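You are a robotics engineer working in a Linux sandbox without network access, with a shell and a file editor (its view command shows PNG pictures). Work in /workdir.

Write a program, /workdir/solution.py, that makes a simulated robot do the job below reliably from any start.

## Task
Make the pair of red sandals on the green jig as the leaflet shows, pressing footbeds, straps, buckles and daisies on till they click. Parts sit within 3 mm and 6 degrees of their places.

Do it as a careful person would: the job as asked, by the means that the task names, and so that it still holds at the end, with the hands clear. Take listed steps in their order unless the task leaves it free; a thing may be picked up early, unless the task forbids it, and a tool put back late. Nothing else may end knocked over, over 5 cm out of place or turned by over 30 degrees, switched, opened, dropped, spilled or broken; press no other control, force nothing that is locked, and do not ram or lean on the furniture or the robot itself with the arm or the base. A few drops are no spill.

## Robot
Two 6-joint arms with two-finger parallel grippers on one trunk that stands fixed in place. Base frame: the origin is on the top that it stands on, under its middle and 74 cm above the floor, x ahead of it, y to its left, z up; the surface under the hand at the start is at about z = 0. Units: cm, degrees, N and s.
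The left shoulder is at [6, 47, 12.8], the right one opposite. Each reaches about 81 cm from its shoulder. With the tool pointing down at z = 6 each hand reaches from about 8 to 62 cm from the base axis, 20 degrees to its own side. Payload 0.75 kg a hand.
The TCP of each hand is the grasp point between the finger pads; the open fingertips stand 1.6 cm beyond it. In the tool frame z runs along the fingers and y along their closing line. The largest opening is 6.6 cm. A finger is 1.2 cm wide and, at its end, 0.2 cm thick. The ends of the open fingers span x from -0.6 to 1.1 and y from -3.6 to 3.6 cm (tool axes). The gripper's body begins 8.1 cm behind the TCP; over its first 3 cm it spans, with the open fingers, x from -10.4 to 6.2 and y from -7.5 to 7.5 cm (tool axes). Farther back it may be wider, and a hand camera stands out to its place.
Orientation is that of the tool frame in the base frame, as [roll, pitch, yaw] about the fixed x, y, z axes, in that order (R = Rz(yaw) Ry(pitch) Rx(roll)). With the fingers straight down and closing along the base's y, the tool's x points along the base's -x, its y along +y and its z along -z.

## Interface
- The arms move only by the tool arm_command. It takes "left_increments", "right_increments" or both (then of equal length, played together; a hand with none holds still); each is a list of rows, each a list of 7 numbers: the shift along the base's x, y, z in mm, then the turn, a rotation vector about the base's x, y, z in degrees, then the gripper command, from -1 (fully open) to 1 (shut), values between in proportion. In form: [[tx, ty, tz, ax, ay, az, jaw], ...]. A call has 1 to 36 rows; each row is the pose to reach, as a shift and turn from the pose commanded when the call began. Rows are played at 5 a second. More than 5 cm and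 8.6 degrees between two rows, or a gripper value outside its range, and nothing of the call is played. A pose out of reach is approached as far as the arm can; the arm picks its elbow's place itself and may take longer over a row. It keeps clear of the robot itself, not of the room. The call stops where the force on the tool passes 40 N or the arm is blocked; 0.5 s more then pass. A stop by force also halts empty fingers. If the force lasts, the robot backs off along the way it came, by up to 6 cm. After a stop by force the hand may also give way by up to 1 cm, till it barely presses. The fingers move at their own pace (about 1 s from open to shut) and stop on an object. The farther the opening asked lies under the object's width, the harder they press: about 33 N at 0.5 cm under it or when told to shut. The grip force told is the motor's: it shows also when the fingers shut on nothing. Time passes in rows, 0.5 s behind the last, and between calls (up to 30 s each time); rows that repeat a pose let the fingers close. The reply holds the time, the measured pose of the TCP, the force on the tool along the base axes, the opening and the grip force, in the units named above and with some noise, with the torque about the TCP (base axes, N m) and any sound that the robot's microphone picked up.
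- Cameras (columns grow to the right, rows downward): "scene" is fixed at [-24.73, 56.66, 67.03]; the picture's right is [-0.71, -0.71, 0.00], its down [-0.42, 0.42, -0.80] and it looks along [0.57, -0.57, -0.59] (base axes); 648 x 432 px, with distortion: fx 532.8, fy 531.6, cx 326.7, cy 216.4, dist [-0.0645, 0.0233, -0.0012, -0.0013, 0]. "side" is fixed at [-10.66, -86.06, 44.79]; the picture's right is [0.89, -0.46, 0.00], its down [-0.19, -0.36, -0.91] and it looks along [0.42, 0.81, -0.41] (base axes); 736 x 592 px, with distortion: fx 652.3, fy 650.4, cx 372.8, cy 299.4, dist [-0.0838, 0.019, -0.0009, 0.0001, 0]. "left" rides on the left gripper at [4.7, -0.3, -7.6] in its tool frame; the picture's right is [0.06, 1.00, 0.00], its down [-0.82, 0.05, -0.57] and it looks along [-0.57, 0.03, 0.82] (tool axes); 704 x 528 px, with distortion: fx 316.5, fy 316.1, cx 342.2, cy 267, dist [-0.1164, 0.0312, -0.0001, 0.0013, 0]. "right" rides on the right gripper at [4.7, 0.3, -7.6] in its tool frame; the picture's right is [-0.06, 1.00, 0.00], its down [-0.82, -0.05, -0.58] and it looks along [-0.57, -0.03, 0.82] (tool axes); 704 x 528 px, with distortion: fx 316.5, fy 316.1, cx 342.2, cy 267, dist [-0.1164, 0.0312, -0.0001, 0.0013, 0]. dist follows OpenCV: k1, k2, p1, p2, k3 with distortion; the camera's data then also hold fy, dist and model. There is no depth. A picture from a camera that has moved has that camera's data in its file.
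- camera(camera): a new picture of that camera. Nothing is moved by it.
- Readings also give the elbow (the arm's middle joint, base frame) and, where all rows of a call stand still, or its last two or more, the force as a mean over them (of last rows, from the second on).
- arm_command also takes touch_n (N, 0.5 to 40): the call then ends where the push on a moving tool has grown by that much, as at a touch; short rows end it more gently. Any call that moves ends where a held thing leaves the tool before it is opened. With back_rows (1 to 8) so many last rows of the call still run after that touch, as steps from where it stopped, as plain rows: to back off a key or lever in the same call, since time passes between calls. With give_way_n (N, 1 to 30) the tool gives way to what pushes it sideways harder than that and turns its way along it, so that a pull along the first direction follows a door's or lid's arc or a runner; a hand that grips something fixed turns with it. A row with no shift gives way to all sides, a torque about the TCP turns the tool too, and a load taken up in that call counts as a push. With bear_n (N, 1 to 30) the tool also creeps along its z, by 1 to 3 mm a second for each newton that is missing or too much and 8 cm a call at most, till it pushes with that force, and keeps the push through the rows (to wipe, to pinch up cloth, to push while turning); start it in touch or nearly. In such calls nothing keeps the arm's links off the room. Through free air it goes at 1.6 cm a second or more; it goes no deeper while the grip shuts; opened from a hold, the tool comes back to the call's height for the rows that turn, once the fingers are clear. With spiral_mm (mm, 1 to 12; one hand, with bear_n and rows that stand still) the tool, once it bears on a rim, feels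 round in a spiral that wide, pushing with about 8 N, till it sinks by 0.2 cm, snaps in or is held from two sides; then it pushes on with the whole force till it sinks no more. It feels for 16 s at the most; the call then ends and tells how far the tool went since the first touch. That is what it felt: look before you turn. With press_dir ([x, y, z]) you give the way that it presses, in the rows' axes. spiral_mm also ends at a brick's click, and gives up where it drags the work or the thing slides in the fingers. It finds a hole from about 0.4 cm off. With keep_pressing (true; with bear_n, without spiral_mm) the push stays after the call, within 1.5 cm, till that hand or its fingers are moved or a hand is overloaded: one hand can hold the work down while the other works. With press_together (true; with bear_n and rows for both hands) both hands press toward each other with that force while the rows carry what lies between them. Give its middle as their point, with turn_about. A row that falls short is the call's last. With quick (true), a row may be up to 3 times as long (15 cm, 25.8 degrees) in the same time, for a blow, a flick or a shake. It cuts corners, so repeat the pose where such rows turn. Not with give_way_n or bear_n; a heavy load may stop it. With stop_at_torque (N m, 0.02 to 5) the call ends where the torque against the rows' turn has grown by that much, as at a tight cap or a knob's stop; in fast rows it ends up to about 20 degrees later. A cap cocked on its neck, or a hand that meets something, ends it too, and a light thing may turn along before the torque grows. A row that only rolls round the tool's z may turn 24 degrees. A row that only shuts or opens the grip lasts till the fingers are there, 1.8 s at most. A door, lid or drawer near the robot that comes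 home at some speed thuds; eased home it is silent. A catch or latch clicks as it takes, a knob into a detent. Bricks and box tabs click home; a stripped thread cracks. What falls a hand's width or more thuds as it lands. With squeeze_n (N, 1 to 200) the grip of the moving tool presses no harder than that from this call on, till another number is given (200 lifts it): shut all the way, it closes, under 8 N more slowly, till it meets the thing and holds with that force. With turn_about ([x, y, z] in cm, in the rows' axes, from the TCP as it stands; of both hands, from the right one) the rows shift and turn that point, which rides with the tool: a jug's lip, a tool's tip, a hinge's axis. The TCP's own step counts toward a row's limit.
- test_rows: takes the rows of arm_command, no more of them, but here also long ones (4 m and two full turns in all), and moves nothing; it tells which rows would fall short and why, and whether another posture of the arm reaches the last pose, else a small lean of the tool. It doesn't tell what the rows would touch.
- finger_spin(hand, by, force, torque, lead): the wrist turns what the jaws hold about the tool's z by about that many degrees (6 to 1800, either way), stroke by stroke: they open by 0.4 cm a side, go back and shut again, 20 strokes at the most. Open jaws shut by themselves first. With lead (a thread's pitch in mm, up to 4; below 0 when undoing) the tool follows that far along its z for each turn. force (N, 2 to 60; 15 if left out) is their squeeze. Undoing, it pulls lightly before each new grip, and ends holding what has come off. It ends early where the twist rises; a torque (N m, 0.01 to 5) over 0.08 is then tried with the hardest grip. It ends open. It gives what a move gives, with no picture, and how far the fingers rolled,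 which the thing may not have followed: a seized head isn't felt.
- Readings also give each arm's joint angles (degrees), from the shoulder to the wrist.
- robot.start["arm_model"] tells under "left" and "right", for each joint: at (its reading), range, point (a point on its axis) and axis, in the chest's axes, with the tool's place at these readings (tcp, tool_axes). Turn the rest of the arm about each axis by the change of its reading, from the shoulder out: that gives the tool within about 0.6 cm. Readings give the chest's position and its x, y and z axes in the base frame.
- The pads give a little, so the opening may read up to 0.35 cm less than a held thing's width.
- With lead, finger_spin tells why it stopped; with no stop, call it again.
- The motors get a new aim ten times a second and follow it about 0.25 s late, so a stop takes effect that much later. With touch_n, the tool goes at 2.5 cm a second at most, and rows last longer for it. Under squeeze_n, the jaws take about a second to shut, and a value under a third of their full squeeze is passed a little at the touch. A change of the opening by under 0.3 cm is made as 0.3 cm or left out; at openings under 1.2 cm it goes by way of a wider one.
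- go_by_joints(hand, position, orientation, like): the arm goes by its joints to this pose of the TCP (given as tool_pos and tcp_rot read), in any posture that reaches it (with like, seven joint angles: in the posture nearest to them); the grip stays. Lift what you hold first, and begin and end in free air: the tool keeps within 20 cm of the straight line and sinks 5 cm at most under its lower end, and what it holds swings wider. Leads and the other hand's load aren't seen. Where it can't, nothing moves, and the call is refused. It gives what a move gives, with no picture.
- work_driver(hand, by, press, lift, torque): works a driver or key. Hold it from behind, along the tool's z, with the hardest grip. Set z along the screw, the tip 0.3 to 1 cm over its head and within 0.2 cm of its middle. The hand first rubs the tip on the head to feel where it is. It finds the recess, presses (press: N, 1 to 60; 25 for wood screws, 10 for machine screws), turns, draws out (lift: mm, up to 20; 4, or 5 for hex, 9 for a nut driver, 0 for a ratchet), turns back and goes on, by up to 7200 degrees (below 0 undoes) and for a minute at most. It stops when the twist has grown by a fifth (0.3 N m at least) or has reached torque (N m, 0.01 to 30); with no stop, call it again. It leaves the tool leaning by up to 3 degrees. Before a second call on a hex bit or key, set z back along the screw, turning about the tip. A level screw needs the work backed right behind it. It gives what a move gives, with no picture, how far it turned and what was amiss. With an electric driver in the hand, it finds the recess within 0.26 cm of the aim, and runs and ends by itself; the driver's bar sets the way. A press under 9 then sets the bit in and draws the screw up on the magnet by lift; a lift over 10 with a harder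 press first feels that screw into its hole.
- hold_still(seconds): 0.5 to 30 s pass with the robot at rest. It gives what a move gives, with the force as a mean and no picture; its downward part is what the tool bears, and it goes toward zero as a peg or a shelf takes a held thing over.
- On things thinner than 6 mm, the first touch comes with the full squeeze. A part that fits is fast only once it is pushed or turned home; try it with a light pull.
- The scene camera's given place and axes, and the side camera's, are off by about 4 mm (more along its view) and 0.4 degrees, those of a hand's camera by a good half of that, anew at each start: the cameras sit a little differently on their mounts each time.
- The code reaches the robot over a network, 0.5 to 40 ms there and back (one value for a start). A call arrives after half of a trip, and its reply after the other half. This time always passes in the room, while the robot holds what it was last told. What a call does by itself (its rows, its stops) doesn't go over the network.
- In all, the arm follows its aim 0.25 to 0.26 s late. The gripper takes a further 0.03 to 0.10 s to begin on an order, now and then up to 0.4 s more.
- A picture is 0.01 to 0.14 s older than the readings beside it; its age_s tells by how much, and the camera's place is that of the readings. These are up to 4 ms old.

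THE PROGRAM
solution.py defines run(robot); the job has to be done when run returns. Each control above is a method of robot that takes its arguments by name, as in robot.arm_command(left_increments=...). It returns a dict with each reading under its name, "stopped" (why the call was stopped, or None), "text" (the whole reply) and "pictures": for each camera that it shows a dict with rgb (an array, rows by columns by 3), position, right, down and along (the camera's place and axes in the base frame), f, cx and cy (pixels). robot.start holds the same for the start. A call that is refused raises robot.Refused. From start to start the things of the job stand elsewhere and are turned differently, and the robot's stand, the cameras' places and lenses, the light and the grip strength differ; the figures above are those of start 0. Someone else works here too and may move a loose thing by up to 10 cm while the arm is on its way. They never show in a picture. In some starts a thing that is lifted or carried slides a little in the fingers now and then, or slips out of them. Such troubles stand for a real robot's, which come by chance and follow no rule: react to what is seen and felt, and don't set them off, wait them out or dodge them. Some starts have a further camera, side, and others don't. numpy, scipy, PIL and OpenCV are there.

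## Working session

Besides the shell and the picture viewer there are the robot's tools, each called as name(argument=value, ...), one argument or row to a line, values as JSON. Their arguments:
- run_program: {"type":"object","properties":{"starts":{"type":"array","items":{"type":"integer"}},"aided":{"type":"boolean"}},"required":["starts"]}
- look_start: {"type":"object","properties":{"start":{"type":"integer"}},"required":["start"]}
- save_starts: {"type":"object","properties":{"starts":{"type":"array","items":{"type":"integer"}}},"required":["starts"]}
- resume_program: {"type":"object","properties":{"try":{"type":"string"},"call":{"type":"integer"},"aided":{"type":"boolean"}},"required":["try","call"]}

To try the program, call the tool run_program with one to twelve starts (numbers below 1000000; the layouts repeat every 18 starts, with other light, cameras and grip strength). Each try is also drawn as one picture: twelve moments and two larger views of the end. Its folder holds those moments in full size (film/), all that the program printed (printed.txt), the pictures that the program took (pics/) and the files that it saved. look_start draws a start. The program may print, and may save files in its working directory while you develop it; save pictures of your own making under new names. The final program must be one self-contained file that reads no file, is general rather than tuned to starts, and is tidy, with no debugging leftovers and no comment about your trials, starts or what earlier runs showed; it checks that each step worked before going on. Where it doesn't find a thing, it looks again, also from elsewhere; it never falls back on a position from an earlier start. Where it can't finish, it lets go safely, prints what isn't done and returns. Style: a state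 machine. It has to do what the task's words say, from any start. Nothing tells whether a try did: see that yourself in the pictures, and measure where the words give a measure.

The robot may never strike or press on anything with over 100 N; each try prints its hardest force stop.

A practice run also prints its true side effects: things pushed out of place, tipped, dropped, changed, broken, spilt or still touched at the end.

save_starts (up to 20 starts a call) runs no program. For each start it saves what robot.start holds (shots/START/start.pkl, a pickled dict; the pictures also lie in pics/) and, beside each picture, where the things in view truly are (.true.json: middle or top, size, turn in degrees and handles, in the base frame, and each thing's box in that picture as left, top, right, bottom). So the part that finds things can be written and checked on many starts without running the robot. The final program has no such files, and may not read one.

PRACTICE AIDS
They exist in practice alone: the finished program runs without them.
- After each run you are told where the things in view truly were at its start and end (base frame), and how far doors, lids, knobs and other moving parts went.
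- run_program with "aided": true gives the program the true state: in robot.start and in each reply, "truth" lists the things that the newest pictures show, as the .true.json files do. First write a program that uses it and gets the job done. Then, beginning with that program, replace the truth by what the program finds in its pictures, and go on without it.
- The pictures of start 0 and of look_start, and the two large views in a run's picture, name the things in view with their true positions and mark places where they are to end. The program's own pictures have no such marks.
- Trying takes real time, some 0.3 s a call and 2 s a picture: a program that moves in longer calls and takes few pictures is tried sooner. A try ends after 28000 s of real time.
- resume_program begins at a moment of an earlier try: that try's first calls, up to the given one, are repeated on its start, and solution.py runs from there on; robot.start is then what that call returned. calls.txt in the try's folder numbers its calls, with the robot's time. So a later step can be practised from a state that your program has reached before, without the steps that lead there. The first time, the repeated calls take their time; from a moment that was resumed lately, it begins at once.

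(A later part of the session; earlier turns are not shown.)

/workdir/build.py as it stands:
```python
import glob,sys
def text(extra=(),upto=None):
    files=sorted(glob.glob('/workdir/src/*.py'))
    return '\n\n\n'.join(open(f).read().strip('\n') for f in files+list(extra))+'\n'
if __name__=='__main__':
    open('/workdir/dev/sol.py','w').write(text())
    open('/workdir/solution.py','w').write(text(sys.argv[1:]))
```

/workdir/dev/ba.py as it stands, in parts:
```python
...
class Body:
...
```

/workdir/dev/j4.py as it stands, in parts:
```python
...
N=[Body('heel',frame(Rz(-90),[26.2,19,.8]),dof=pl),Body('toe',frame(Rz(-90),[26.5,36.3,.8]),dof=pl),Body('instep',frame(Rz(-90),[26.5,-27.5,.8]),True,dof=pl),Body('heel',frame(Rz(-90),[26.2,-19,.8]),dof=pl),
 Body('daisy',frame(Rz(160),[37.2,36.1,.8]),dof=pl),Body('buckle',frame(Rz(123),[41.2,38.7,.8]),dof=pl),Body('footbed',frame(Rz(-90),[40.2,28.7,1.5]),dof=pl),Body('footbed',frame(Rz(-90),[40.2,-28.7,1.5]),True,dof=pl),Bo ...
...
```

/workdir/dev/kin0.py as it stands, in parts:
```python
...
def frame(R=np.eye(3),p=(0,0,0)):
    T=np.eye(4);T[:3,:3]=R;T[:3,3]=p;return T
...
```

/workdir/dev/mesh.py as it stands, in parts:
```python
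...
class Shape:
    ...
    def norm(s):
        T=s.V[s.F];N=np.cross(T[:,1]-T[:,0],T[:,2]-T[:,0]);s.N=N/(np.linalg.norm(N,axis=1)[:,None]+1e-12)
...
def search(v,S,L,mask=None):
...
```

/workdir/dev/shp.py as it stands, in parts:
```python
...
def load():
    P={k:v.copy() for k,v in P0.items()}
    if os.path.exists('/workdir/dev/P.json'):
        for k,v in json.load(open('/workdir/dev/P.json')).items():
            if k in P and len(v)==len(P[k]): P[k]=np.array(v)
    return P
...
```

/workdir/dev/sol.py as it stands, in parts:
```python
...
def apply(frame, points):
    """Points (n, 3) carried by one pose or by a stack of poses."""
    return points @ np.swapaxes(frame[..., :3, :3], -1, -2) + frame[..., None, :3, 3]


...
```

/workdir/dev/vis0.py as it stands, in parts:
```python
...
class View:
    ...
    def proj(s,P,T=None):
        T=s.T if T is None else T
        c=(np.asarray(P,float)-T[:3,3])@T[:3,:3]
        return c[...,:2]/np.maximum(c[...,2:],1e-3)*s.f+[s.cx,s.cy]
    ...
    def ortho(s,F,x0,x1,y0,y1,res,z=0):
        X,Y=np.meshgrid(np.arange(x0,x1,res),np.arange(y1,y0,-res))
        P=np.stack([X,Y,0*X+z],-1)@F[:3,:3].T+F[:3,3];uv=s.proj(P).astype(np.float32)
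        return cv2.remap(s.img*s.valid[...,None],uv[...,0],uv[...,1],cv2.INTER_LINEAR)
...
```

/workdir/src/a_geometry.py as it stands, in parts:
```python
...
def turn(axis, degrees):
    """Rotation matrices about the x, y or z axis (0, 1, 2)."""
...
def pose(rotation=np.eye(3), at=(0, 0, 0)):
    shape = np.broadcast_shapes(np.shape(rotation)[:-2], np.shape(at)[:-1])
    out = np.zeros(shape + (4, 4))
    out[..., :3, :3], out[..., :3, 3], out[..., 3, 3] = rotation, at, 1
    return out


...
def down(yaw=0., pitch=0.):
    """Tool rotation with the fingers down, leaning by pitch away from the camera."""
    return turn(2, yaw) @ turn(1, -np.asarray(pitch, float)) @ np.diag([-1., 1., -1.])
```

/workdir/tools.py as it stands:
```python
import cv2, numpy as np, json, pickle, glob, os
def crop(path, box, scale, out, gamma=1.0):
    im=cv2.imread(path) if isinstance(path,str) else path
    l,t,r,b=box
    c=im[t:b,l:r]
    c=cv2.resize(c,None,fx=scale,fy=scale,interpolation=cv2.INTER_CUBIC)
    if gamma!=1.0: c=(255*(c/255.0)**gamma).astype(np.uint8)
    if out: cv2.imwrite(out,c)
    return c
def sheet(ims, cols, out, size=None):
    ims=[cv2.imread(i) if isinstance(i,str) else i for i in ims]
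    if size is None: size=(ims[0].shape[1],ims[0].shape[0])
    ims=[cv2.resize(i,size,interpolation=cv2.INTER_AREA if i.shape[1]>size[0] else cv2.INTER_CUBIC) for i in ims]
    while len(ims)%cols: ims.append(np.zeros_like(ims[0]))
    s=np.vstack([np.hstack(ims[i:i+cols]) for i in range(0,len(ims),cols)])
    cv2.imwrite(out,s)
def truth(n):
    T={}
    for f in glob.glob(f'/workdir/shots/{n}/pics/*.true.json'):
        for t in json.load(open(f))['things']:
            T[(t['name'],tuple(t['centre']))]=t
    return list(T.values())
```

View /workdir/start0/pics/000_scene.png

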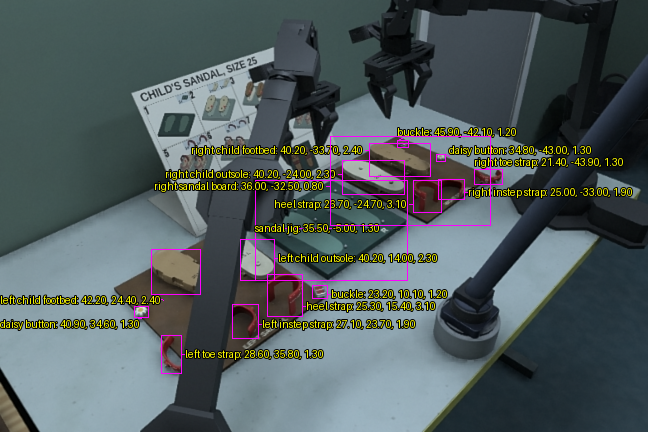

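```bash
cd /workdir; cat dev/kin0.py; cat dev/ba.py | head -70; python - <<'E'
from tools import *
ab={'child outsole':'O','child footbed':'F','heel strap':'H','instep strap':'I','toe strap':'T','buckle':'B','daisy button':'D','sandal jig':'J','sandal board':'b'}
for n in range(18):
    T=truth(n);s=''
    for t in sorted(T,key=lambda t:(t['centre'][1]<0,t['name'].split()[-2:][0] if 0 else [i for i,k in enumerate(ab) if k in t['name']])):
        k=[v for k,v in ab.items() if k in t['name']]
        if not k or k[0] in 'b': continue
        c=t['centre'];s+=f" {k[0]}({c[0]:.0f},{c[1]:.0f},{c[2]:.1f}|{t.get('yaw',0):.0f}"+(f",t{t['tilt']:.0f}" if t.get('tilt',0)>2 else '')+")"
    print(n,s)
E
```

```text
import numpy as np, pickle
from scipy.spatial.transform import Rotation as Rot
def rot(axis,deg):
    return Rot.from_rotvec(np.radians(deg)*np.asarray(axis,float)).as_matrix()
def Rx(a): return rot([1,0,0],a)
def Ry(a): return rot([0,1,0],a)
def Rz(a): return rot([0,0,1],a)
def frame(R=np.eye(3),p=(0,0,0)):
    T=np.eye(4);T[:3,:3]=R;T[:3,3]=p;return T
def inv(T):
    return frame(T[:3,:3].T,-T[:3,:3].T@T[:3,3])
DOWN=np.diag([-1.,1,-1])
def ori(yaw=0,pitch=0,roll=0): return Rz(yaw)@Ry(-pitch)@Rx(roll)@DOWN
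def read_pose(r,h): return frame(Rot.from_euler('xyz',r[h+'_tcp_rot'],degrees=True).as_matrix(),r[h+'_tool_pos'])
def read_q(r,h): return np.array(r[h+'_joint angles'])[[0,1,3,4,5,6]]
L1=np.hypot(30,5.955);A1=np.degrees(np.arctan2(5.955,30));L2=30.;L3=20.
def shoulder(h): return np.array([6,47. if h=='left' else -47.,12.8])
def sg(h): return -1. if h=='left' else 1.
TOOL0=Rz(180)
def fk(h,q,jac=False):
    s=sg(h);p=shoulder(h);ax=[];pt=[]
    R=Rz(s*q[0]);ax.append(s*R[:,2]);pt.append(p)
    ax.append(R[:,1]);pt.append(p);R=R@Ry(q[1]);p=p+R@[5.955,0,30]
    ax.append(R[:,1]);pt.append(p);R=R@Ry(q[2]);p=p+R@[0,0,L2]
    ax.append(s*R[:,2]);pt.append(p);R=R@Rz(s*q[3])
    ax.append(R[:,1]);pt.append(p);R=R@Ry(q[4])
    ax.append(s*R[:,2]);pt.append(p);R=R@Rz(s*q[5]);p=p+R@[0,0,L3]
    T=frame(R,p)
    if jac:
        ax=np.array(ax);pt=np.array(pt)
        return T,np.vstack([np.cross(ax,p-pt).T,ax.T])
    return T
def ik(h,T):
    s=sg(h);w=T[:3,3]-L3*T[:3,2]-shoulder(h)
    q1=np.degrees(np.arctan2(w[1],w[0]));r=np.hypot(w[0],w[1]);d=np.linalg.norm(w)
    c=(d*d-L1*L1-L2*L2)/(2*L1*L2)
    if abs(c)>1: return None
    e=np.arccos(c);a=np.arctan2(r,w[2])-np.arctan2(L2*np.sin(e),L1+L2*np.cos(e))
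    q2=np.degrees(a)-A1;q3=np.degrees(e)+A1
    M=(Rz(q1)@Ry(q2+q3)).T@T[:3,:3]
    q4=np.degrees(np.arctan2(M[1,2],M[0,2]));q5=np.degrees(np.arccos(np.clip(M[2,2],-1,1)));q6=np.degrees(np.arctan2(M[2,1],-M[2,0]))
    return np.array([s*q1,q2,q3,s*q4,q5,s*q6])
if __name__=='__main__':
    for n in range(4):
        s=pickle.load(open(f'/workdir/shots/{n}/start.pkl','rb'))
        for h in('left','right'):
            m=s['arm_model'][h];q=np.array(m['at'])[[0,1,3,4,5,6]]
            T=fk(h,q);print(h,q,(T[:3,3]-[0,0,12.8]-m['tcp']).round(3),np.abs(T[:3,:3].T-m['tool_axes']).max().round(4),(ik(h,read_pose(s,h))-q).round(2), (T[:3,3]-s[h+'_tool_pos']).round(2))
from shp import *
from tools import *
import scipy.sparse as sp, scipy.sparse.linalg as spl
def dark_mask(v):
    g=cv2.GaussianBlur(v.img,(0,0),1.5)
    m=member(BLACK,g)>.5
    m=cv2.morphologyEx(m.astype(np.uint8),cv2.MORPH_OPEN,np.ones((5,5)))
    return m
def set_free(v,fingers):
    v.free=cv2.erode((v.valid&~fingers).astype(np.uint8),np.ones((7,7)))
def finger_mask(views):
    A=np.array([cv2.GaussianBlur(v.img,(0,0),1).mean(2) for v in views[:40]])
    m=np.percentile(A,85,axis=0)<75;m[:190]=False
    m=cv2.morphologyEx(m.astype(np.uint8),cv2.MORPH_OPEN,np.ones((5,5)))
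    return cv2.dilate(m,np.ones((5,5)))>0
DEP=dict(jig=['sole','jig','pins','pin'],outsole=['sole','out'],footbed=['sole','fb','notch'],heel=['heel'],instep=['instep'],toe=['toe'],buckle=['buckle'],daisy=['daisy'],board=[])
class Body:
    def __init__(s,kind,T,mirror=False,dof=(0,1,5),use=True): s.kind=kind;s.T=T;s.T0=T.copy();s.mirror=mirror;s.dof=dof;s.use=use
def shapes(P,kinds):
    S={k:MAKE[k](P) for k in kinds};S.update({(k,1):v.mirrored() for k,v in list(S.items())});return S
def measure(v,bodies,SH,L,step=4.):
    sh=[SH[(b.kind,1) if b.mirror else b.kind] for b in bodies];scr=Screen(v,[(s,b.T) for s,b in zip(sh,bodies)]);out=[]
    for k,b in enumerate(bodies):
        if not b.use: continue
        S=search(v,edge_samples(scr,k,sh[k],step*(2.5 if b.kind=='board' else 1),creases=b.kind in('footbed','outsole') and L<=4),L);S['k']=k;out.append(S)
    return out
def bundle(views,bodies,P,free,Ls,cam_sigma=(1.,.05),obj_sigma=(.03,.006),shape_sigma=.1,verbose=True):
    """free: {name:[indices]}; bodies: list, views have .bodies (indices) optionally"""
    par=[(k,i) for k,ix in free.items() for i in ix];kinds={b.kind for b in bodies}
    Pstart={k:v.copy() for k,v in P.items()}
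    for L in Ls:
        SH=shapes(P,kinds);dV={}
        for kd in kinds:
            D=np.zeros((len(par),)+SH[kd].V.shape,np.float32)
            for j,(k,i) in enumerate(par):
                if k in DEP[kd]:
                    Q=dict(P);Q[k]=P[k].copy();Q[k][i]+=1e-3;D[j]=(MAKE[kd](Q,SH[kd]).V-SH[kd].V)/1e-3
            dV[kd]=D
        nv,nb,npar=len(views),len(bodies),len(par);n=6*nv+6*nb+npar
        rows=[];stat={}
        for iv,v in enumerate(views):
            for S in measure(v,bodies,SH,L):
                b=bodies[S['k']];ok=S['w']>.15
                if not ok.any(): continue
                Po=S['P'][ok];M=inv(v.T)@b.T;C=apply(M,Po);nn=S['n'][ok]
                g=v.f/C[:,2:]*np.c_[nn,-(nn*C[:,:2]).sum(1)/C[:,2]];go=g@M[:3,:3]
                e,t=S['e'][ok],S['t'][ok];D=dV[b.kind];gm=go*[-1,1,1] if b.mirror else go
                Js=((D[:,e[:,0]]*(1-t)+D[:,e[:,1]]*t)*gm).sum(-1).T
                J=np.c_[-g,-np.cross(C,g),go,np.cross(Po,go),Js]
                cols=np.r_[6*iv+np.arange(6),6*nv+6*S['k']+np.arange(6),6*(nv+nb)+np.arange(npar)]
                rows.append((J,cols,S['off'][ok],S['w'][ok]*np.where(S['kind'][ok]==CREASE,.5,1)));stat.setdefault(b.kind,[]).append(S['off'][ok])
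        x=np.zeros(n);H0=np.zeros(n);r0=np.zeros(n)
        for iv,v in enumerate(views): H0[6*iv:6*iv+6]=np.repeat(cam_sigma,3)**-2.;r0[6*iv:6*iv+6]=log6(inv(v.T)@getattr(v,'prior',v.T0))
        for k,b in enumerate(bodies):
            sg_=np.full(6,1e-5);sg_[list(b.dof)]=np.repeat(getattr(b,'sigma',obj_sigma),3)[list(b.dof)]
            H0[6*nv+6*k:6*nv+6*k+6]=sg_**-2.;r0[6*nv+6*k:6*nv+6*k+6]=log6(inv(b.T)@b.T0)
        H0[6*(nv+nb):]=shape_sigma**-2.;r0[6*(nv+nb):]=[Pstart[k][i]-P[k][i] for k,i in par]
        for it,c in enumerate((L/1.5,L/3,L/5,L/5)):
            H=np.diag(H0);g=H0*r0;c=max(c,.5)
            for J,cols,r,w in rows:
                e=r-J@x[cols];W=w/(1+(e/c)**2)/(c*2)**2
                H[np.ix_(cols,cols)]+=(J.T*W)@J;g[cols]+=J.T@(W*r)
            x=np.linalg.solve(H,g)
        for iv,v in enumerate(views): v.T=v.T@exp6(x[6*iv:6*iv+6]);v.H=H[6*iv:6*iv+6,6*iv:6*iv+6]
        for k,b in enumerate(bodies): b.T=b.T@exp6(x[6*nv+6*k:6*nv+6*k+6])
        for j,(k,i) in enumerate(par): P[k][i]+=x[6*(nv+nb)+j]
        if verbose: print(L,{k:(len(np.concatenate(v)),round(float(np.median(np.abs(np.concatenate(v)))),2),round(float(np.median(np.concatenate(v))),2)) for k,v in stat.items()},flush=True)
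def overlay(v,bodies,P,L=3,box=None,scale=1,gamma=1.):
    SH=shapes(P,{b.kind for b in bodies});box=box or(0,0,v.w,v.h);im=crop(v.bgr(),box,scale,None,gamma)
    for S in measure(v,bodies,SH,L): draw(v,im,S,scale,np.array(box[:2]))
0  O(40,14,2.3|-90) F(42,24,2.4|-78) H(25,15,3.1|5) I(27,24,1.9|22,t90) T(29,36,1.3|-175,t112) B(23,10,1.2|-27) D(41,35,1.3|-117) O(40,-24,2.3|-90) F(40,-34,2.4|-90) H(27,-25,3.1|87) I(25,-33,1.9|18,t90) T(21,-44,1.3|-116,t95) B(46,-42,1.2|-173) D(35,-43,1.3|73) J(36,-5,1.3|-90)
1  O(40,20,2.3|-90) F(40,30,2.4|-90) H(26,20,3.1|-90) I(27,29,1.9|-123,t90) T(40,38,1.6|83,t90) B(33,38,1.2|-90) D(22,39,1.3|175) J(35,0,1.3|-90) O(40,-19,2.3|-90) F(37,-32,2.3|-44,t6) H(26,-19,3.1|-90) I(26,-28,3.4|-90) T(14,-29,0.8|45,t90) D(48,-38,1.3|-48)
2  O(35,24,2.3|-90) F(35,34,2.4|-90) H(22,24,3.1|107) I(21,29,1.9|-19,t90) T(22,46,1.3|-132,t91) B(19,38,1.2|-94) D(33,43,1.3|102) J(30,5,1.3|-90) O(35,-14,2.3|-90) F(35,-24,2.4|-90) H(19,-12,3.1|-171) I(22,-20,1.9|91,t90) T(0,-24,0.8|-89,t90) B(40,-35,1.1|56,t30) D(44,-31,1.3|-107)
3  O(35,24,2.3|-90) F(35,34,2.4|-90) H(22,21,2.9|-107,t11) I(21,37,1.9|25,t90) T(22,46,1.3|-106,t86) B(42,43,1.2|65) D(38,43,1.3|-96) J(30,5,1.3|-90) O(35,-14,2.3|-90) F(35,-24,2.4|-90) H(21,-11,3.1|-119) I(22,-22,3.4|-90) T(9,-33,0.8|-167,t90) B(43,-32,1.2|129) D(29,-31,1.3|36)
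4  O(40,19,2.3|-90) F(40,29,2.4|-90) H(24,17,3.1|-15) I(27,27,1.9|-113,t90) T(33,37,1.6|-62,t90) B(22,35,1.2|-163) D(48,38,1.3|75) J(35,0,1.3|-90) O(40,-19,2.3|-90) F(40,-29,2.4|-90) H(26,-19,3.1|-90) I(27,-27,1.9|-41,t90) T(18,-35,0.8|65,t90) B(42,-36,1.2|130) D(38,-41,0.9|-178,t74)
5  O(35,24,2.3|-90) F(36,36,2.4|-112) H(21,23,3.1|141) I(22,32,3.4|-90) T(24,46,1.4|100,t90) B(29,44,1.2|-130) D(34,45,1.3|-136) J(30,5,1.3|-90) O(35,-14,2.3|-90) F(35,-24,2.4|-90) H(21,-14,3.1|-90) I(21,-25,1.9|15,t90) T(7,-26,0.8|58,t90) B(41,-34,1.2|-140) D(30,-31,1.3|-118)
6  O(40,12,2.3|-93) F(39,25,2.4|-92) H(25,16,3.1|-92) I(27,24,1.9|-112,t90) T(26,33,2.9|-92) B(47,31,1.2|27) D(47,36,1.0|-29,t45) O(40,-24,2.3|-90) F(39,-33,2.4|101) H(26,-24,3.1|-90) I(25,-32,1.9|-56,t90) T(20,-42,1.3|178,t90) B(34,-42,1.2|-90) D(49,-44,1.3|-103) J(35,-5,1.3|-90)
7  O(40,18,2.3|-89) F(40,28,2.4|-89) H(26,18,3.1|-89) I(26,25,1.9|53,t90) T(22,34,1.5|172,t80) B(44,34,1.2|134) D(41,40,0.9|14,t32) J(35,0,1.3|-90) O(40,-19,2.3|-90) F(40,-29,2.4|-90) H(23,-17,2.7|66,t11) I(26,-28,3.4|-90) T(17,-32,0.8|76,t90) B(41,-36,1.2|19) D(51,-36,1.0|85,t90)
8  O(40,19,2.3|-90) F(40,29,2.4|-90) H(26,19,3.1|-90) I(26,28,3.4|-90) T(40,41,1.3|-119,t90) B(28,39,1.2|52) J(35,0,1.3|-90) O(40,-21,2.3|-93) F(40,-30,2.4|-93) H(26,-20,3.1|-93) I(25,-32,1.9|-106,t90) T(23,-39,1.6|17,t90) B(49,-38,1.2|-27) D(34,-38,1.3|-149)
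9  O(35,24,2.3|-90) F(36,36,2.4|99) H(21,24,3.1|-90) I(22,32,3.4|-90) T(36,46,1.3|131,t93) B(18,39,1.2|-50) D(40,44,1.3|129) J(30,5,1.3|-90) O(35,-14,2.3|-90) F(35,-24,2.4|-90) H(21,-14,3.1|-90) I(22,-22,3.4|-90) T(17,-33,1.1|-62,t102) B(42,-32,1.2|-48) D(18,-20,1.3|76)
10  O(35,24,2.3|-90) F(35,34,2.4|-90) H(21,24,3.1|-90) I(22,35,1.9|157,t90) T(24,46,1.4|104,t90) B(40,41,1.2|91) D(43,44,1.3|-93) J(30,5,1.3|-90) O(35,-14,2.3|-90) F(35,-24,2.4|-90) H(20,-14,3.1|-70) I(22,-22,3.4|-90) T(15,-29,0.9|84,t86) B(28,-36,0.9|81,t22) D(42,-32,1.3|-39)
11  O(35,24,2.3|-91) F(35,34,2.4|-91) H(21,25,3.1|-91) I(21,33,3.4|-91) T(38,41,1.6|-40,t90) B(28,46,1.0|-92,t33) D(44,45,1.3|115) J(30,5,1.3|-90) O(35,-14,2.3|-90) F(35,-24,2.4|-90) H(21,-14,3.1|-90) I(22,-21,1.9|-42,t90) T(10,-30,0.8|103,t90) B(30,-36,0.9|13,t38) D(36,-36,0.5|83)
12  O(40,14,2.3|-90) F(40,24,2.4|-90) H(27,10,2.9|-109,t11) I(26,22,3.4|-90) T(28,32,1.6|-33,t90) B(22,35,1.2|104) D(22,26,1.3|-47) O(40,-24,2.3|-90) F(40,-34,2.4|-90) H(26,-24,3.1|-90) I(26,-32,3.4|-90) T(7,-32,0.8|-124,t90) B(41,-42,1.2|-46) D(22,-46,0.9|-65,t37) J(32,-6,1.3|173)
13  O(35,24,2.3|-90) F(35,34,2.4|-90) H(21,22,3.1|13) I(22,32,3.4|-90) T(42,40,1.6|178,t90) B(25,45,1.2|-152) D(17,43,1.3|-165) J(30,5,1.3|-90) O(35,-16,2.3|-91) F(35,-26,2.4|-91) H(21,-14,3.1|114) I(21,-24,3.4|-91) T(16,-27,1.4|-97,t116) B(40,-35,1.2|-74) D(33,-34,1.3|51)
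14  O(40,19,2.3|-90) F(40,29,2.4|-90) H(26,19,3.1|-90) I(26,25,1.9|-9,t90) T(26,36,2.9|-90) B(41,39,1.2|123) D(37,36,1.3|160) O(40,-19,2.3|-90) F(40,-29,2.4|-90) H(26,-19,3.1|-90) I(26,-28,3.4|-90) T(17,-34,0.8|82,t90) B(45,-34,1.2|167) D(54,-37,0.5|168) J(34,-1,1.3|9)
15  O(35,24,2.3|-90) F(35,34,2.4|-90) H(22,24,3.1|179) I(22,32,3.4|-90) T(29,45,1.5|54,t81) B(42,42,1.2|34) D(38,46,1.0|-175,t90) J(30,5,1.3|-90) O(35,-14,2.3|-90) F(35,-24,2.4|-90) H(21,-14,3.1|-90) I(22,-22,3.4|-90) T(11,-30,0.8|57,t90) B(33,-36,0.9|89,t23) D(44,-30,1.3|1)
16  O(40,19,2.3|-90) F(40,29,2.4|-90) H(25,19,3.1|-1) I(26,28,3.4|-90) T(23,34,1.6|-86,t90) B(38,37,1.2|-92) D(44,39,1.3|114) J(34,1,1.3|85) O(40,-19,2.3|-90) F(40,-29,2.4|-90) H(25,-17,2.9|-43,t11) I(26,-28,3.4|-90) T(22,-38,1.5|-165,t82) B(47,-40,1.2|44) D(23,-24,1.3|35)
17  O(40,20,2.3|-87) F(40,29,2.4|-87) H(25,20,3.1|93) I(27,25,1.9|11,t90) T(29,38,1.6|6,t90) B(41,35,1.2|-101) D(47,40,1.3|-59) O(41,-20,2.3|-89) F(40,-29,2.4|-90) H(26,-19,3.1|-90) I(26,-28,3.4|-90) T(25,-36,1.6|38,t90) B(22,-26,1.0|0,t32) D(37,-34,1.3|14) J(32,-0,1.3|-164)
```

```bash
cd /workdir; grep -l test_rows dev/*.py runs/*/* 2>/dev/null; grep -ih -m3 "short\|body" runs/*/printed.txt | cut -c1-500 | head; ls runs/008_start0 runs/008_start0/pics | head -20; cat runs/007_start0/pics/001*.json | head -c 900; python - <<'E'
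import pickle,numpy as np
for n in (0,1,2,7):
    s=pickle.load(open(f'/workdir/shots/{n}/start.pkl','rb'))
    print(s['chest position'],s['arm_model']['left']['point'][:2],s['arm_model']['right']['point'][:2],s['left_tool_pos'],s['right_tool_pos'],list(s['pictures']))
print(s['arm_model']['left']['range'], s.keys())
E
```

```text
runs/004_start14/calls.txt
runs/004_start14/solution.py
{'stopped': None, 'text': 'left hand would fall short: row 2 (row 2: joint 5 at its end (1 is at the shoulder); short by 17.3 cm and 35.0 degrees; no clear posture reaches the last pose from here)', 'left hand would fall short': 'row 2 (row 2: joint 5 at its end (1 is at the shoulder); short by 17.3 cm and 35.0 degrees; no clear posture reaches the last pose from here)', 'truth': [{'name': 'sandal jig', 'centre': [33.8, -0.8, 1.3], 'size': [23.0, 21.5, 2.5], 'yaw': 9.0, 'tilt': 0, 'foot_top_z': 
runs/008_start0:
calls.txt
data.pkl
film
film.png
pics
printed.txt
solution.py

runs/008_start0/pics:
000_left.json
000_left.png
000_right.json
000_right.png
000_scene.json
000_scene.png
000_side.json
000_side.png
[-0.0, 0.02, 12.8] [[6.0, 47.0, -4.8], [6.0, 47.0, 0.0]] [[6.0, -47.0, -4.8], [6.0, -47.0, 0.0]] [35.15, 2.61, 21.3] [30.32, -18.09, 24.73] ['scene', 'right', 'left', 'side']
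[0.01, 0.0, 12.8] [[6.0, 47.0, -4.8], [6.0, 47.0, 0.0]] [[6.0, -47.0, -4.8], [6.0, -47.0, 0.0]] [31.23, 16.5, 27.98] [31.06, -16.83, 27.69] ['scene', 'right', 'left', 'side']
[-0.0, -0.01, 12.81] [[6.0, 47.0, -4.8], [6.0, 47.0, 0.0]] [[6.0, -47.0, -4.8], [6.0, -47.0, 0.0]] [34.12, 24.11, 25.66] [34.42, -7.57, 21.34] ['scene', 'right', 'left', 'side']
[-0.01, -0.01, 12.79] [[6.0, 47.0, -4.8], [6.0, 47.0, 0.0]] [[6.0, -47.0, -4.8], [6.0, -47.0, 0.0]] [31.75, 15.41, 26.24] [33.45, -11.09, 21.44] ['scene', 'right', 'left', 'side']
[[-175.0, 175.0], [-104.0, 70.0], [0.0, 0.0], [2.0, 178.0], [-175.0, 175.0], [-105.0, 126.0], [-175.0, 175.0]] dict_keys(['stopped', 'text', 't', 'left_tool_pos', 'left_tcp_rot', 'left_wrist_force', 'left_ft_torque', 'left_opening', 'left_gripper_force', 'left_joint angles', 'left_elbow', 'right_tool_pos', 'right_tcp_rot', 'right_wrist_force', 'right_ft_torque', 'right_opening', 'right_gripper_force', 'right_joint angles', 'right_elbow', 'chest position', 'chest axes', 'pictures', 'arm_model'])cat: 'runs/007_start0/pics/001*.json': No such file or directory
```

```bash
cd /workdir; python - <<'E'
from tools import *
import pickle
ims=[]
for n,h in ((1,'left'),(1,'right'),(7,'right'),(9,'left'),(12,'right'),(16,'left')):
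    s=pickle.load(open(f'shots/{n}/start.pkl','rb'));ims.append(s['pictures'][h]['rgb'][:,:,::-1].copy())
sheet(ims,3,'tmp/a.png',(528,396))
E
```

```text
(no output)
```

View /workdir/tmp/a.png

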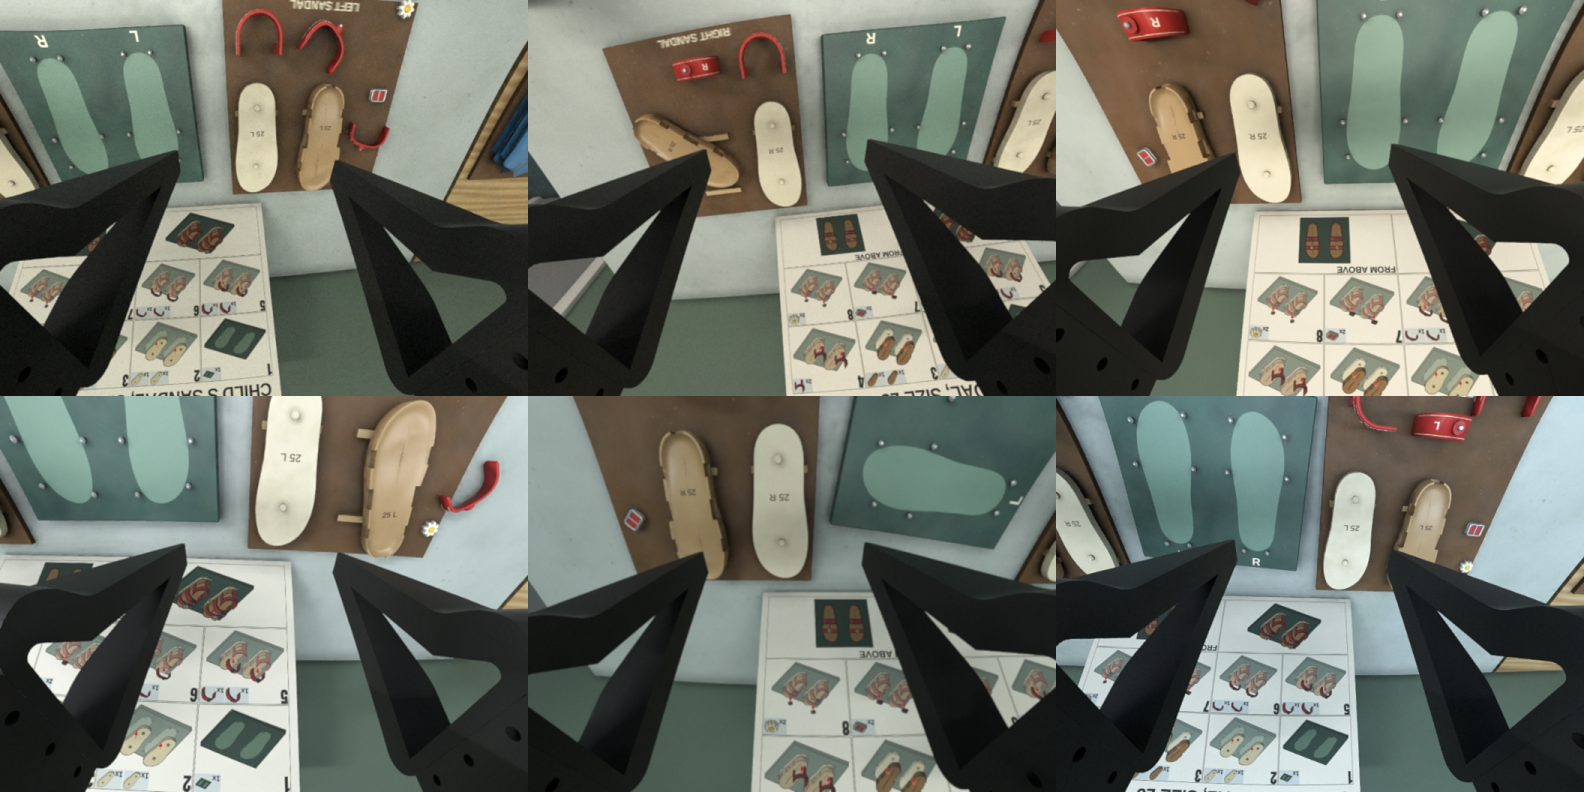

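```bash
cd /workdir; cat > dev/x1.py <<'E'
import sys; sys.path.insert(0,'/workdir/dev')
import pickle
def run(robot):
    out=[];h='right';sh=np.array([6,-47,12.8])
    for az,zs,pitches,yaws in ((45,(2.2,8.),(-50,-30,-15,0,15,30,50),range(-165,180,30)),(90,(2.2,),(-30,0,30),range(-165,180,60)),(0,(2.2,),(-30,0,30),range(-165,180,60)),(110,(2.2,),(-30,0,30),range(-165,180,60))):
        d=turn(2,az)[:,0];A=pose(down(az),[*(sh+d*32)[:2],18])
        robot.go_by_joints(hand=h,position=[float(x) for x in A[:3,3]],orientation=[float(x) for x in Rotation.from_matrix(A[:3,:3]).as_euler('xyz',degrees=True)])
        for z in zs:
          for p in pitches:
            for y in yaws:
                w=Rotation.from_matrix(down(az+y,p)@A[:3,:3].T).as_rotvec(degrees=True)
                w0=np.array([0,0,y]);rows=[[0,0,0,*(w0/2),-.2],[0,0,0,*w0,-.2],[0,0,(z-18)*5,*w,-.2]]
                rs=np.arange(32,7,-1.)
                rows+=[[*((r-32)*10*d[:2]),(z-18)*10,*w,-.2] for r in rs]
                try: t=robot.test_rows(right_increments=[[float(v) for v in q] for q in rows])['text']
                except robot.Refused as e: t='REFUSED '+str(e)
                out.append((az,z,p,y,t))
    pickle.dump(out,open('data.pkl','wb'));print(out[0],out[40])
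E
python build.py dev/x1.py
```

```text
(no output)
```

run_program(
  starts=[0],
)

```text
start 0: the program ran to its end; ended at 15 s after 226 calls; force stops 0; side effects: none; picture: runs/009_start0/film.png
truly, at the start (base frame, cm): sandal jig middle [35.5, -5.0, 1.3], turned -90.0 degrees; left child outsole middle [40.2, 14.0, 2.3], turned -90.0 degrees; right child outsole middle [40.2, -24.0, 2.3], turned -90.0 degrees; left child footbed middle [42.2, 24.4, 2.4], turned -78.0 degrees; heel strap middle [25.3, 15.4, 3.1], turned 5.0 degrees; left instep strap middle [27.1, 23.7, 1.9], turned 22.0 degrees; buckle middle [23.2, 10.1, 1.2], turned -27.0 degrees; left toe strap middle [28.6, 35.8, 1.3], turned -175.0 degrees; daisy button middle [40.9, 34.6, 1.3], turned -117.0 degrees; right child footbed middle [40.2, -33.7, 2.4], turned -90.0 degrees; heel strap middle [26.7, -24.7, 3.1], turned 87.0 degrees; right instep strap middle [25.0, -33.0, 1.9], turned 18.0 degrees; buckle middle [45.9, -42.1, 1.2], turned -173.0 degrees; right toe strap middle [21.4, -43.9, 1.3], turned -116.0 degrees; daisy button middle [34.8, -43.0, 1.3], turned 73.0 degrees; right sandal board middle [36.0, -32.5, 0.8], turned -90.0 degrees
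truly, at the end (base frame, cm): sandal jig middle [35.5, -5.0, 1.3], turned -90.0 degrees; left child outsole middle [40.2, 14.0, 2.3], turned -90.0 degrees; right child outsole middle [40.2, -24.0, 2.3], turned -90.0 degrees; left child footbed middle [42.2, 24.4, 2.4], turned -78.0 degrees; heel strap middle [25.3, 15.4, 3.1], turned 5.0 degrees; left instep strap middle [27.1, 23.7, 1.9], turned 22.0 degrees; buckle middle [23.2, 10.1, 1.2], turned -27.0 degrees; left toe strap middle [28.6, 35.8, 1.3], turned -175.0 degrees; daisy button middle [40.9, 34.6, 1.3], turned -117.0 degrees; right child footbed middle [40.2, -33.7, 2.4], turned -90.0 degrees; heel strap middle [26.7, -24.7, 3.1], turned 87.0 degrees; right instep strap middle [25.0, -33.0, 1.9], turned 18.0 degrees; buckle middle [45.9, -42.1, 1.2], turned -173.0 degrees; right toe strap middle [21.4, -43.9, 1.3], turned -116.0 degrees; daisy button middle [34.8, -43.0, 1.3], turned 73.0 degrees; left sandal board middle [36.0, 22.5, 0.8], turned -90.0 degrees
(45, 2.2, -50, -165, "right hand would fall short: row 9, 10, 11, 12, 13, 14, 15, 16, 17, 18, 19, 20, 21, 22, 23, 24, 25, 26, 27, 28 (row 9: the arm would meet the robot's body; short by 0.5 cm and 0.0 degrees; no clear posture reaches the last pose from here)") (45, 2.2, 0, -45, "right hand would fall short: row 19, 20, 21, 22, 23, 24, 25, 26, 27, 28 (row 19: the arm would meet the robot's body; short by 0.7 cm and 0.0 degrees; no clear posture reaches the last pose from here)")
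```

```bash
cd /workdir; python - <<'E'
import pickle,re,collections
D=pickle.load(open('runs/009_start0/data.pkl','rb'))
tab=collections.OrderedDict()
for az,z,p,y,t in D:
    m=re.search(r'\(row (\d+): ([^;]*); short by ([\d.]+) cm',t)
    if m:
        row=int(m[1]);r=32-(row-4)+float(m[3]);why=m[2]
        s=f"{r:5.1f}{'b' if 'body' in why else 'j'+why[6] if 'joint' in why else '?'}" if row>4 else f"  X{'b' if 'body' in why else 'j'+why[6] if 'joint' in why else '?'}"
    else: s='  ok ' if 'REF' not in t else ' ref '
    tab.setdefault((az,z,p),[]).append(s.ljust(7))
for k,v in tab.items(): print(str(k).ljust(16),''.join(v))
print(set(re.sub(r'[\d.]+','',re.search(r'\((.*)\)',t)[1]) for *_,t in D if '(' in t))
E
```

```text
(45, 2.2, -50)    27.5b  23.4b  20.0b  16.6b  15.0b  12.8b  12.2b  14.4b  16.1b  19.4b  23.1b  27.2b 
(45, 2.2, -30)    27.3b  20.5b  20.1b  17.5b  15.4b  13.1b  12.3b  14.7b  17.1b  19.5b  20.9b  26.9b 
(45, 2.2, -15)    19.9b  18.5b  18.5b  17.9b  16.5b  13.6b  12.8b  15.8b  17.9b  18.1b  18.7b  21.0b 
(45, 2.2, 0)      15.4b  17.2b  18.2b  18.1b  17.7b  15.2b  14.4b  17.3b  18.3b  18.0b  17.7b  15.6b 
(45, 2.2, 15)     12.6b  15.7b  17.8b  18.2b  18.8b  18.7b  19.1b  18.5b  18.5b  17.9b  16.4b  13.5b 
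(45, 2.2, 30)     11.9b  14.4b  17.1b  19.5b  20.8b  20.5b  21.2b  20.4b  20.0b  17.4b  15.1b  12.8b 
(45, 2.2, 50)     12.1j6 14.0b  16.0b  19.5b  22.8b  24.2b  24.2b  23.1b  20.1b  16.6b  14.7b  13.1j6
(45, 8.0, -50)    27.8b  19.1b  17.7b  15.8b  15.6b  14.2b  13.6b  15.3b  15.8b  17.4b  19.4b  27.4b 
(45, 8.0, -30)    19.3b  15.5b  16.5b  15.9b  15.5b  13.9b  13.3b  15.2b  16.0b  16.5b  15.9b  19.5b 
(45, 8.0, -15)    15.2b  15.1b  16.2b  16.0b  15.4b  13.7b  12.9b  14.9b  16.0b  16.2b  15.5b  15.4b 
(45, 8.0, 0)      12.3b  14.6b  16.1b  16.2b  15.5b  13.5b  12.7b  14.9b  16.2b  16.1b  15.3b  13.0b 
(45, 8.0, 15)     12.4b  14.6b  15.9b  16.4b  15.6b  13.7b  12.8b  15.3b  16.5b  16.0b  15.1b  13.1b 
(45, 8.0, 30)     12.7b  14.6b  16.0b  16.5b  16.1b  13.9b  13.8b  15.7b  16.7b  16.0b  15.0b  13.4b 
(45, 8.0, 50)     13.1b  15.0b  15.7b  17.3b  17.9b  18.8b  18.0b  17.3b  17.6b  15.8b  15.3b  13.8b 
(90, 2.2, -30)    25.7b  18.5b  14.0b   Xb    16.9b  19.9b 
(90, 2.2, 0)      15.4b  17.3b  16.1b  14.8b  17.2b  16.1b 
(90, 2.2, 30)     12.5b  17.1b  19.7b  19.9b  18.3b  14.0b 
(0, 2.2, -30)     26.8b  19.9b  15.1b  12.8b  16.7b  20.4b 
(0, 2.2, 0)       15.4b  17.5b  17.4b  14.9b  17.6b  17.2b 
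(0, 2.2, 30)      12.7b  16.5b  20.1b  20.6b  19.8b  15.2b 
(110, 2.2, -30)   26.8b  19.5b   Xb    12.6b  17.2b  22.8b 
(110, 2.2, 0)     15.4b  17.9b  17.3b  14.7b  18.0b  17.2b 
(110, 2.2, 30)    12.2b  17.3b  20.6b  20.9b  19.5b  14.4b 
{'row : joint  at its end ( is at the shoulder); short by  cm and  degrees; no clear posture reaches the last pose from here', "row : the arm would meet the robot's body; short by  cm and  degrees; no clear posture reaches the last pose from here"}
```

```bash
cd /workdir; python - <<'E'
from tools import *
for n in list(range(21))+[30,32]:
    for t in truth(n):
        c=np.array(t['centre']);r=np.hypot(c[0]-6,abs(c[1])-47)
        if r<19.5 and 'board' not in t['name']: print(n,t['name'],c,round(r,1),t.get('yaw'),t.get('tilt'),t['size'])
E
python - <<'E'
import pickle,re,numpy as np,sys
sys.path.insert(0,'/workdir/dev')
from sol import *
from scipy.optimize import least_squares
D=pickle.load(open('/workdir/runs/009_start0/data.pkl','rb'));T=[]
for az,z,p,y,t in D:
    m=re.search(r'\(row (\d+): ([^;]*); short by ([\d.]+) cm',t)
    if m and int(m[1])>4 and 'body' in m[2] and az==45: T.append(pose(down(y,p),[32-(int(m[1])-4)+float(m[3]),0,z]))
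T=np.array(T);rng=np.random.default_rng(0);best=None
def res(x):
    S=x[2:].reshape(-1,4);P=np.vstack([S[:,:3],S[:,:3]*[1,-1,1]]);r=np.r_[S[:,3],S[:,3]]
    W=apply(T,P);a=np.hypot(W[...,0],W[...,1])-x[0];b=W[...,2]-x[1]
    d=np.hypot(np.maximum(a,0),np.maximum(b,0))+np.minimum(np.maximum(a,b),0)-r
    return np.r_[d.min(1),.02*(x[0]-10.5)]
for k in range(30):
    x=np.r_[10.5,7,np.array([[0,2,0,2],[0,2,-4,3],[0,3,-9,4],[-7,0,-10,3],[4,0,-10,3]]).ravel()]+rng.normal(0,1,22)
    o=least_squares(res,x,loss='soft_l1',f_scale=.2)
    if best is None or o.cost<best.cost: best=o
print(best.x[:2].round(2),best.x[2:].reshape(-1,4).round(2),np.percentile(abs(best.fun),[50,90,100]))
E
```

```text
0 right toe strap [ 21.4 -43.9   1.3] 15.7 -116.0 95 [6.4, 1.6, 4.3]
1 daisy button [22.5 39.3  1.3] 18.2 175.0 0 [2.0, 2.0, 0.9]
1 right toe strap [ 13.7 -29.3   0.8] 19.3 45.0 90 [6.4, 1.6, 4.3]
2 buckle [18.7 37.8  1.2] 15.7 -94.0 0 [2.4, 1.9, 0.8]
2 left toe strap [22.  46.1  1.3] 16.0 -132.0 91 [6.4, 1.6, 4.3]
3 left instep strap [21.3 36.9  1.9] 18.3 25.0 90 [5.4, 2.2, 5.3]
3 left toe strap [22.2 45.9  1.3] 16.2 -106.0 86 [6.4, 1.6, 4.3]
3 right toe strap [  8.6 -32.9   0.8] 14.3 -167.0 90 [6.4, 1.6, 4.3]
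4 right toe strap [ 17.5 -35.3   0.8] 16.4 65.0 90 [6.4, 1.6, 4.3]
5 left toe strap [24.4 46.3  1.4] 18.4 100.0 90 [6.4, 1.6, 4.3]
6 right toe strap [ 20.1 -41.9   1.3] 15.0 178.0 90 [6.4, 1.6, 4.3]
7 right toe strap [ 16.8 -32.4   0.8] 18.2 76.0 90 [6.4, 1.6, 4.3]
8 right toe strap [ 22.7 -39.2   1.6] 18.4 17.0 90 [6.4, 1.6, 4.3]
9 buckle [17.6 39.   1.2] 14.1 -50.0 0 [2.4, 1.9, 0.8]
9 right toe strap [ 17.  -33.4   1.1] 17.5 -62.0 102 [6.4, 1.6, 4.3]
10 left toe strap [24.4 46.1  1.4] 18.4 104.0 90 [6.4, 1.6, 4.3]
11 right toe strap [  9.7 -29.5   0.8] 17.9 103.0 90 [6.4, 1.6, 4.3]
12 right toe strap [  6.8 -32.2   0.8] 14.8 -124.0 90 [6.4, 1.6, 4.3]
12 daisy button [ 22.4 -45.7   0.9] 16.5 -65.0 37 [2.0, 2.0, 0.9]
13 buckle [25.  44.9  1.2] 19.1 -152.0 0 [2.4, 1.9, 0.8]
13 daisy button [17.3 42.9  1.3] 12.0 -165.0 0 [2.0, 2.0, 0.9]
14 right toe strap [ 16.8 -34.3   0.8] 16.7 82.0 90 [6.4, 1.6, 4.3]
15 right toe strap [ 11.4 -29.6   0.8] 18.2 57.0 90 [6.4, 1.6, 4.3]
16 right toe strap [ 22.5 -38.3   1.5] 18.7 -165.0 82 [6.4, 1.6, 4.3]
18 right toe strap [ 21.4 -43.9   1.3] 15.7 -116.0 95 [6.4, 1.6, 4.3]
19 daisy button [22.5 39.2  1.3] 18.3 175.0 0 [2.0, 2.0, 0.9]
19 right toe strap [ 13.7 -29.3   0.8] 19.3 45.0 90 [6.4, 1.6, 4.3]
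20 buckle [18.7 37.8  1.2] 15.7 -94.0 0 [2.4, 1.9, 0.8]
20 left toe strap [22.  46.1  1.3] 16.0 -132.0 91 [6.4, 1.6, 4.3]
30 right toe strap [  6.8 -32.2   0.8] 14.8 -124.0 90 [6.4, 1.6, 4.3]
30 daisy button [ 22.4 -45.7   0.9] 16.5 -65.0 37 [2.0, 2.0, 0.9]
32 right toe strap [ 16.8 -34.3   0.8] 16.7 82.0 90 [6.4, 1.6, 4.3]
[14.91 10.58] [[  0.04   3.75  -1.18  -1.49]
 [ -0.33   4.29  -8.54   0.03]
 [  1.13   3.28 -10.41   0.07]
 [-11.72   0.45  -9.79  -1.71]
 [  4.6    0.7   -6.35  -2.02]] [0.10546198 0.64046354 1.74108547]
```

```bash
cd /workdir; ls tmp | head -30; cat dev/j4.py | head -40; cat dev/j5.py
```

```text
T006.pkl
T006b.pkl
a.png
b.png
c.png
cal005.pkl
finger.npy
ortho.png
import io,contextlib
with contextlib.redirect_stdout(io.StringIO()): from j3 import *
for v,T in zip(V,pickle.load(open('/workdir/tmp/T006.pkl','rb'))): v.T=T;v.prior=T.copy()
def at(c,yaw,tilt,h): return frame(Rz(yaw)@Rx(tilt),c)@frame(p=[0,0,-h/2])
al=range(6);pl=(0,1,5)
N=[Body('heel',frame(Rz(-90),[26.2,19,.8]),dof=pl),Body('toe',frame(Rz(-90),[26.5,36.3,.8]),dof=pl),Body('instep',frame(Rz(-90),[26.5,-27.5,.8]),True,dof=pl),Body('heel',frame(Rz(-90),[26.2,-19,.8]),dof=pl),
 Body('daisy',frame(Rz(160),[37.2,36.1,.8]),dof=pl),Body('buckle',frame(Rz(123),[41.2,38.7,.8]),dof=pl),Body('footbed',frame(Rz(-90),[40.2,28.7,1.5]),dof=pl),Body('footbed',frame(Rz(-90),[40.2,-28.7,1.5]),True,dof=pl),Body('instep',at([26.4,25.1,1.9],-9,90,5.3),dof=al)]
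A=B+N
for b in B: b.dof=pl
N[-1].sigma=(.2,.05)
W=V[:63]+V[72:]
if __name__=='__main__':
    bundle(W,A,P,{},(10,6),cam_sigma=(.1,.003))
    fr=dict(heel=range(16),instep=[0,*range(2,12),*range(13,21)],toe=[0,*range(2,12),*range(13,21)],buckle=[2,4],daisy=[1,2,3],fb=[0,*range(2,9)],notch=range(14))
    bundle(W,A,P,fr,(10,8,6,5,4,3,3,2),cam_sigma=(.1,.003),shape_sigma=.25)
    for k in fr: print(k,P[k])
    for b in A: print(b.kind,log6(inv(b.T0)@b.T))
    store(P);pickle.dump(([v.T for v in V],[b.T for b in A]),open('/workdir/tmp/T006b.pkl','wb'))
from j4 import *
import sys
a,b=pickle.load(open('/workdir/tmp/T006b.pkl','rb'))
for v,T in zip(V,a): v.T=T
for x,T in zip(A,b): x.T=T
def show(i,k,half=None,size=420,L=3):
    v=V[i];sh=MAKE[N[k].kind](P);uv=v.proj(apply(N[k].T,sh.V));c=(uv.min(0)+uv.max(0))/2;half=int(half or np.ptp(uv,axis=0).max()/2+10);x,y=max(int(c[0])-half,0),max(int(c[1])-half,0)
    return cv2.resize(overlay(v,A,P,L,(x,y,x+2*half,y+2*half),size/2/half,.7),(size,size))
if __name__=='__main__':
    L=[tuple(map(int,s.split(','))) for s in sys.argv[1:]];sheet([show(*x) for x in L],5,'/workdir/tmp/a.png')
```

```bash
cd /workdir/dev; python - <<'E'
from j5 import *
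def best(body,n=3):
    sc=[]
    for i,v in enumerate(W):
        c=apply(inv(v.T),body.T[None,:3,3])[0];uv=v.proj(body.T[:3,3])
        if c[2]>3 and 30<uv[0]<v.w-30 and 30<uv[1]<v.h-30 and v.free[int(uv[1]),int(uv[0])]:
            d=v.T[:3,3]-body.T[:3,3];sc.append((d[2]/np.linalg.norm(d)**1.5,i))
    return [i for _,i in sorted(sc)[::-1][:n]]
u8=lambda a:(255*(a[:,:,::-1]/255)**.7).astype(np.uint8)
ims=[]
for k,z in((5,.8),(4,.7)):
  for i in best(N[k],2): ims.append(u8(W[i].ortho(N[k].T,-1.5,1.5,-1.5,1.5,.01,z)))
a=np.hstack(ims)
bs=[]
for b in (B[1],B[2]):
    i=best(Body('x',b.T@frame(p=[0,4,0])),30)
    st=[W[j].ortho(b.T,-15,15,-5,15,.05,1.5) for j in i];fr=[]
    st=np.array(st);st[st.sum(-1)==0]=np.nan;bs.append(u8(np.nan_to_num(np.nanmedian(st,0))))
cv2.imwrite('/workdir/tmp/a.png',np.vstack([a,np.hstack(bs)]))
print(B[1].T[:3,3],B[2].T[:3,3],B[3].T[:3,3])
E
```

```text
[35.989 27.577 -0.   ] [ 35.998 -27.569  -0.   ] [40.219 19.001  1.5  ]
```

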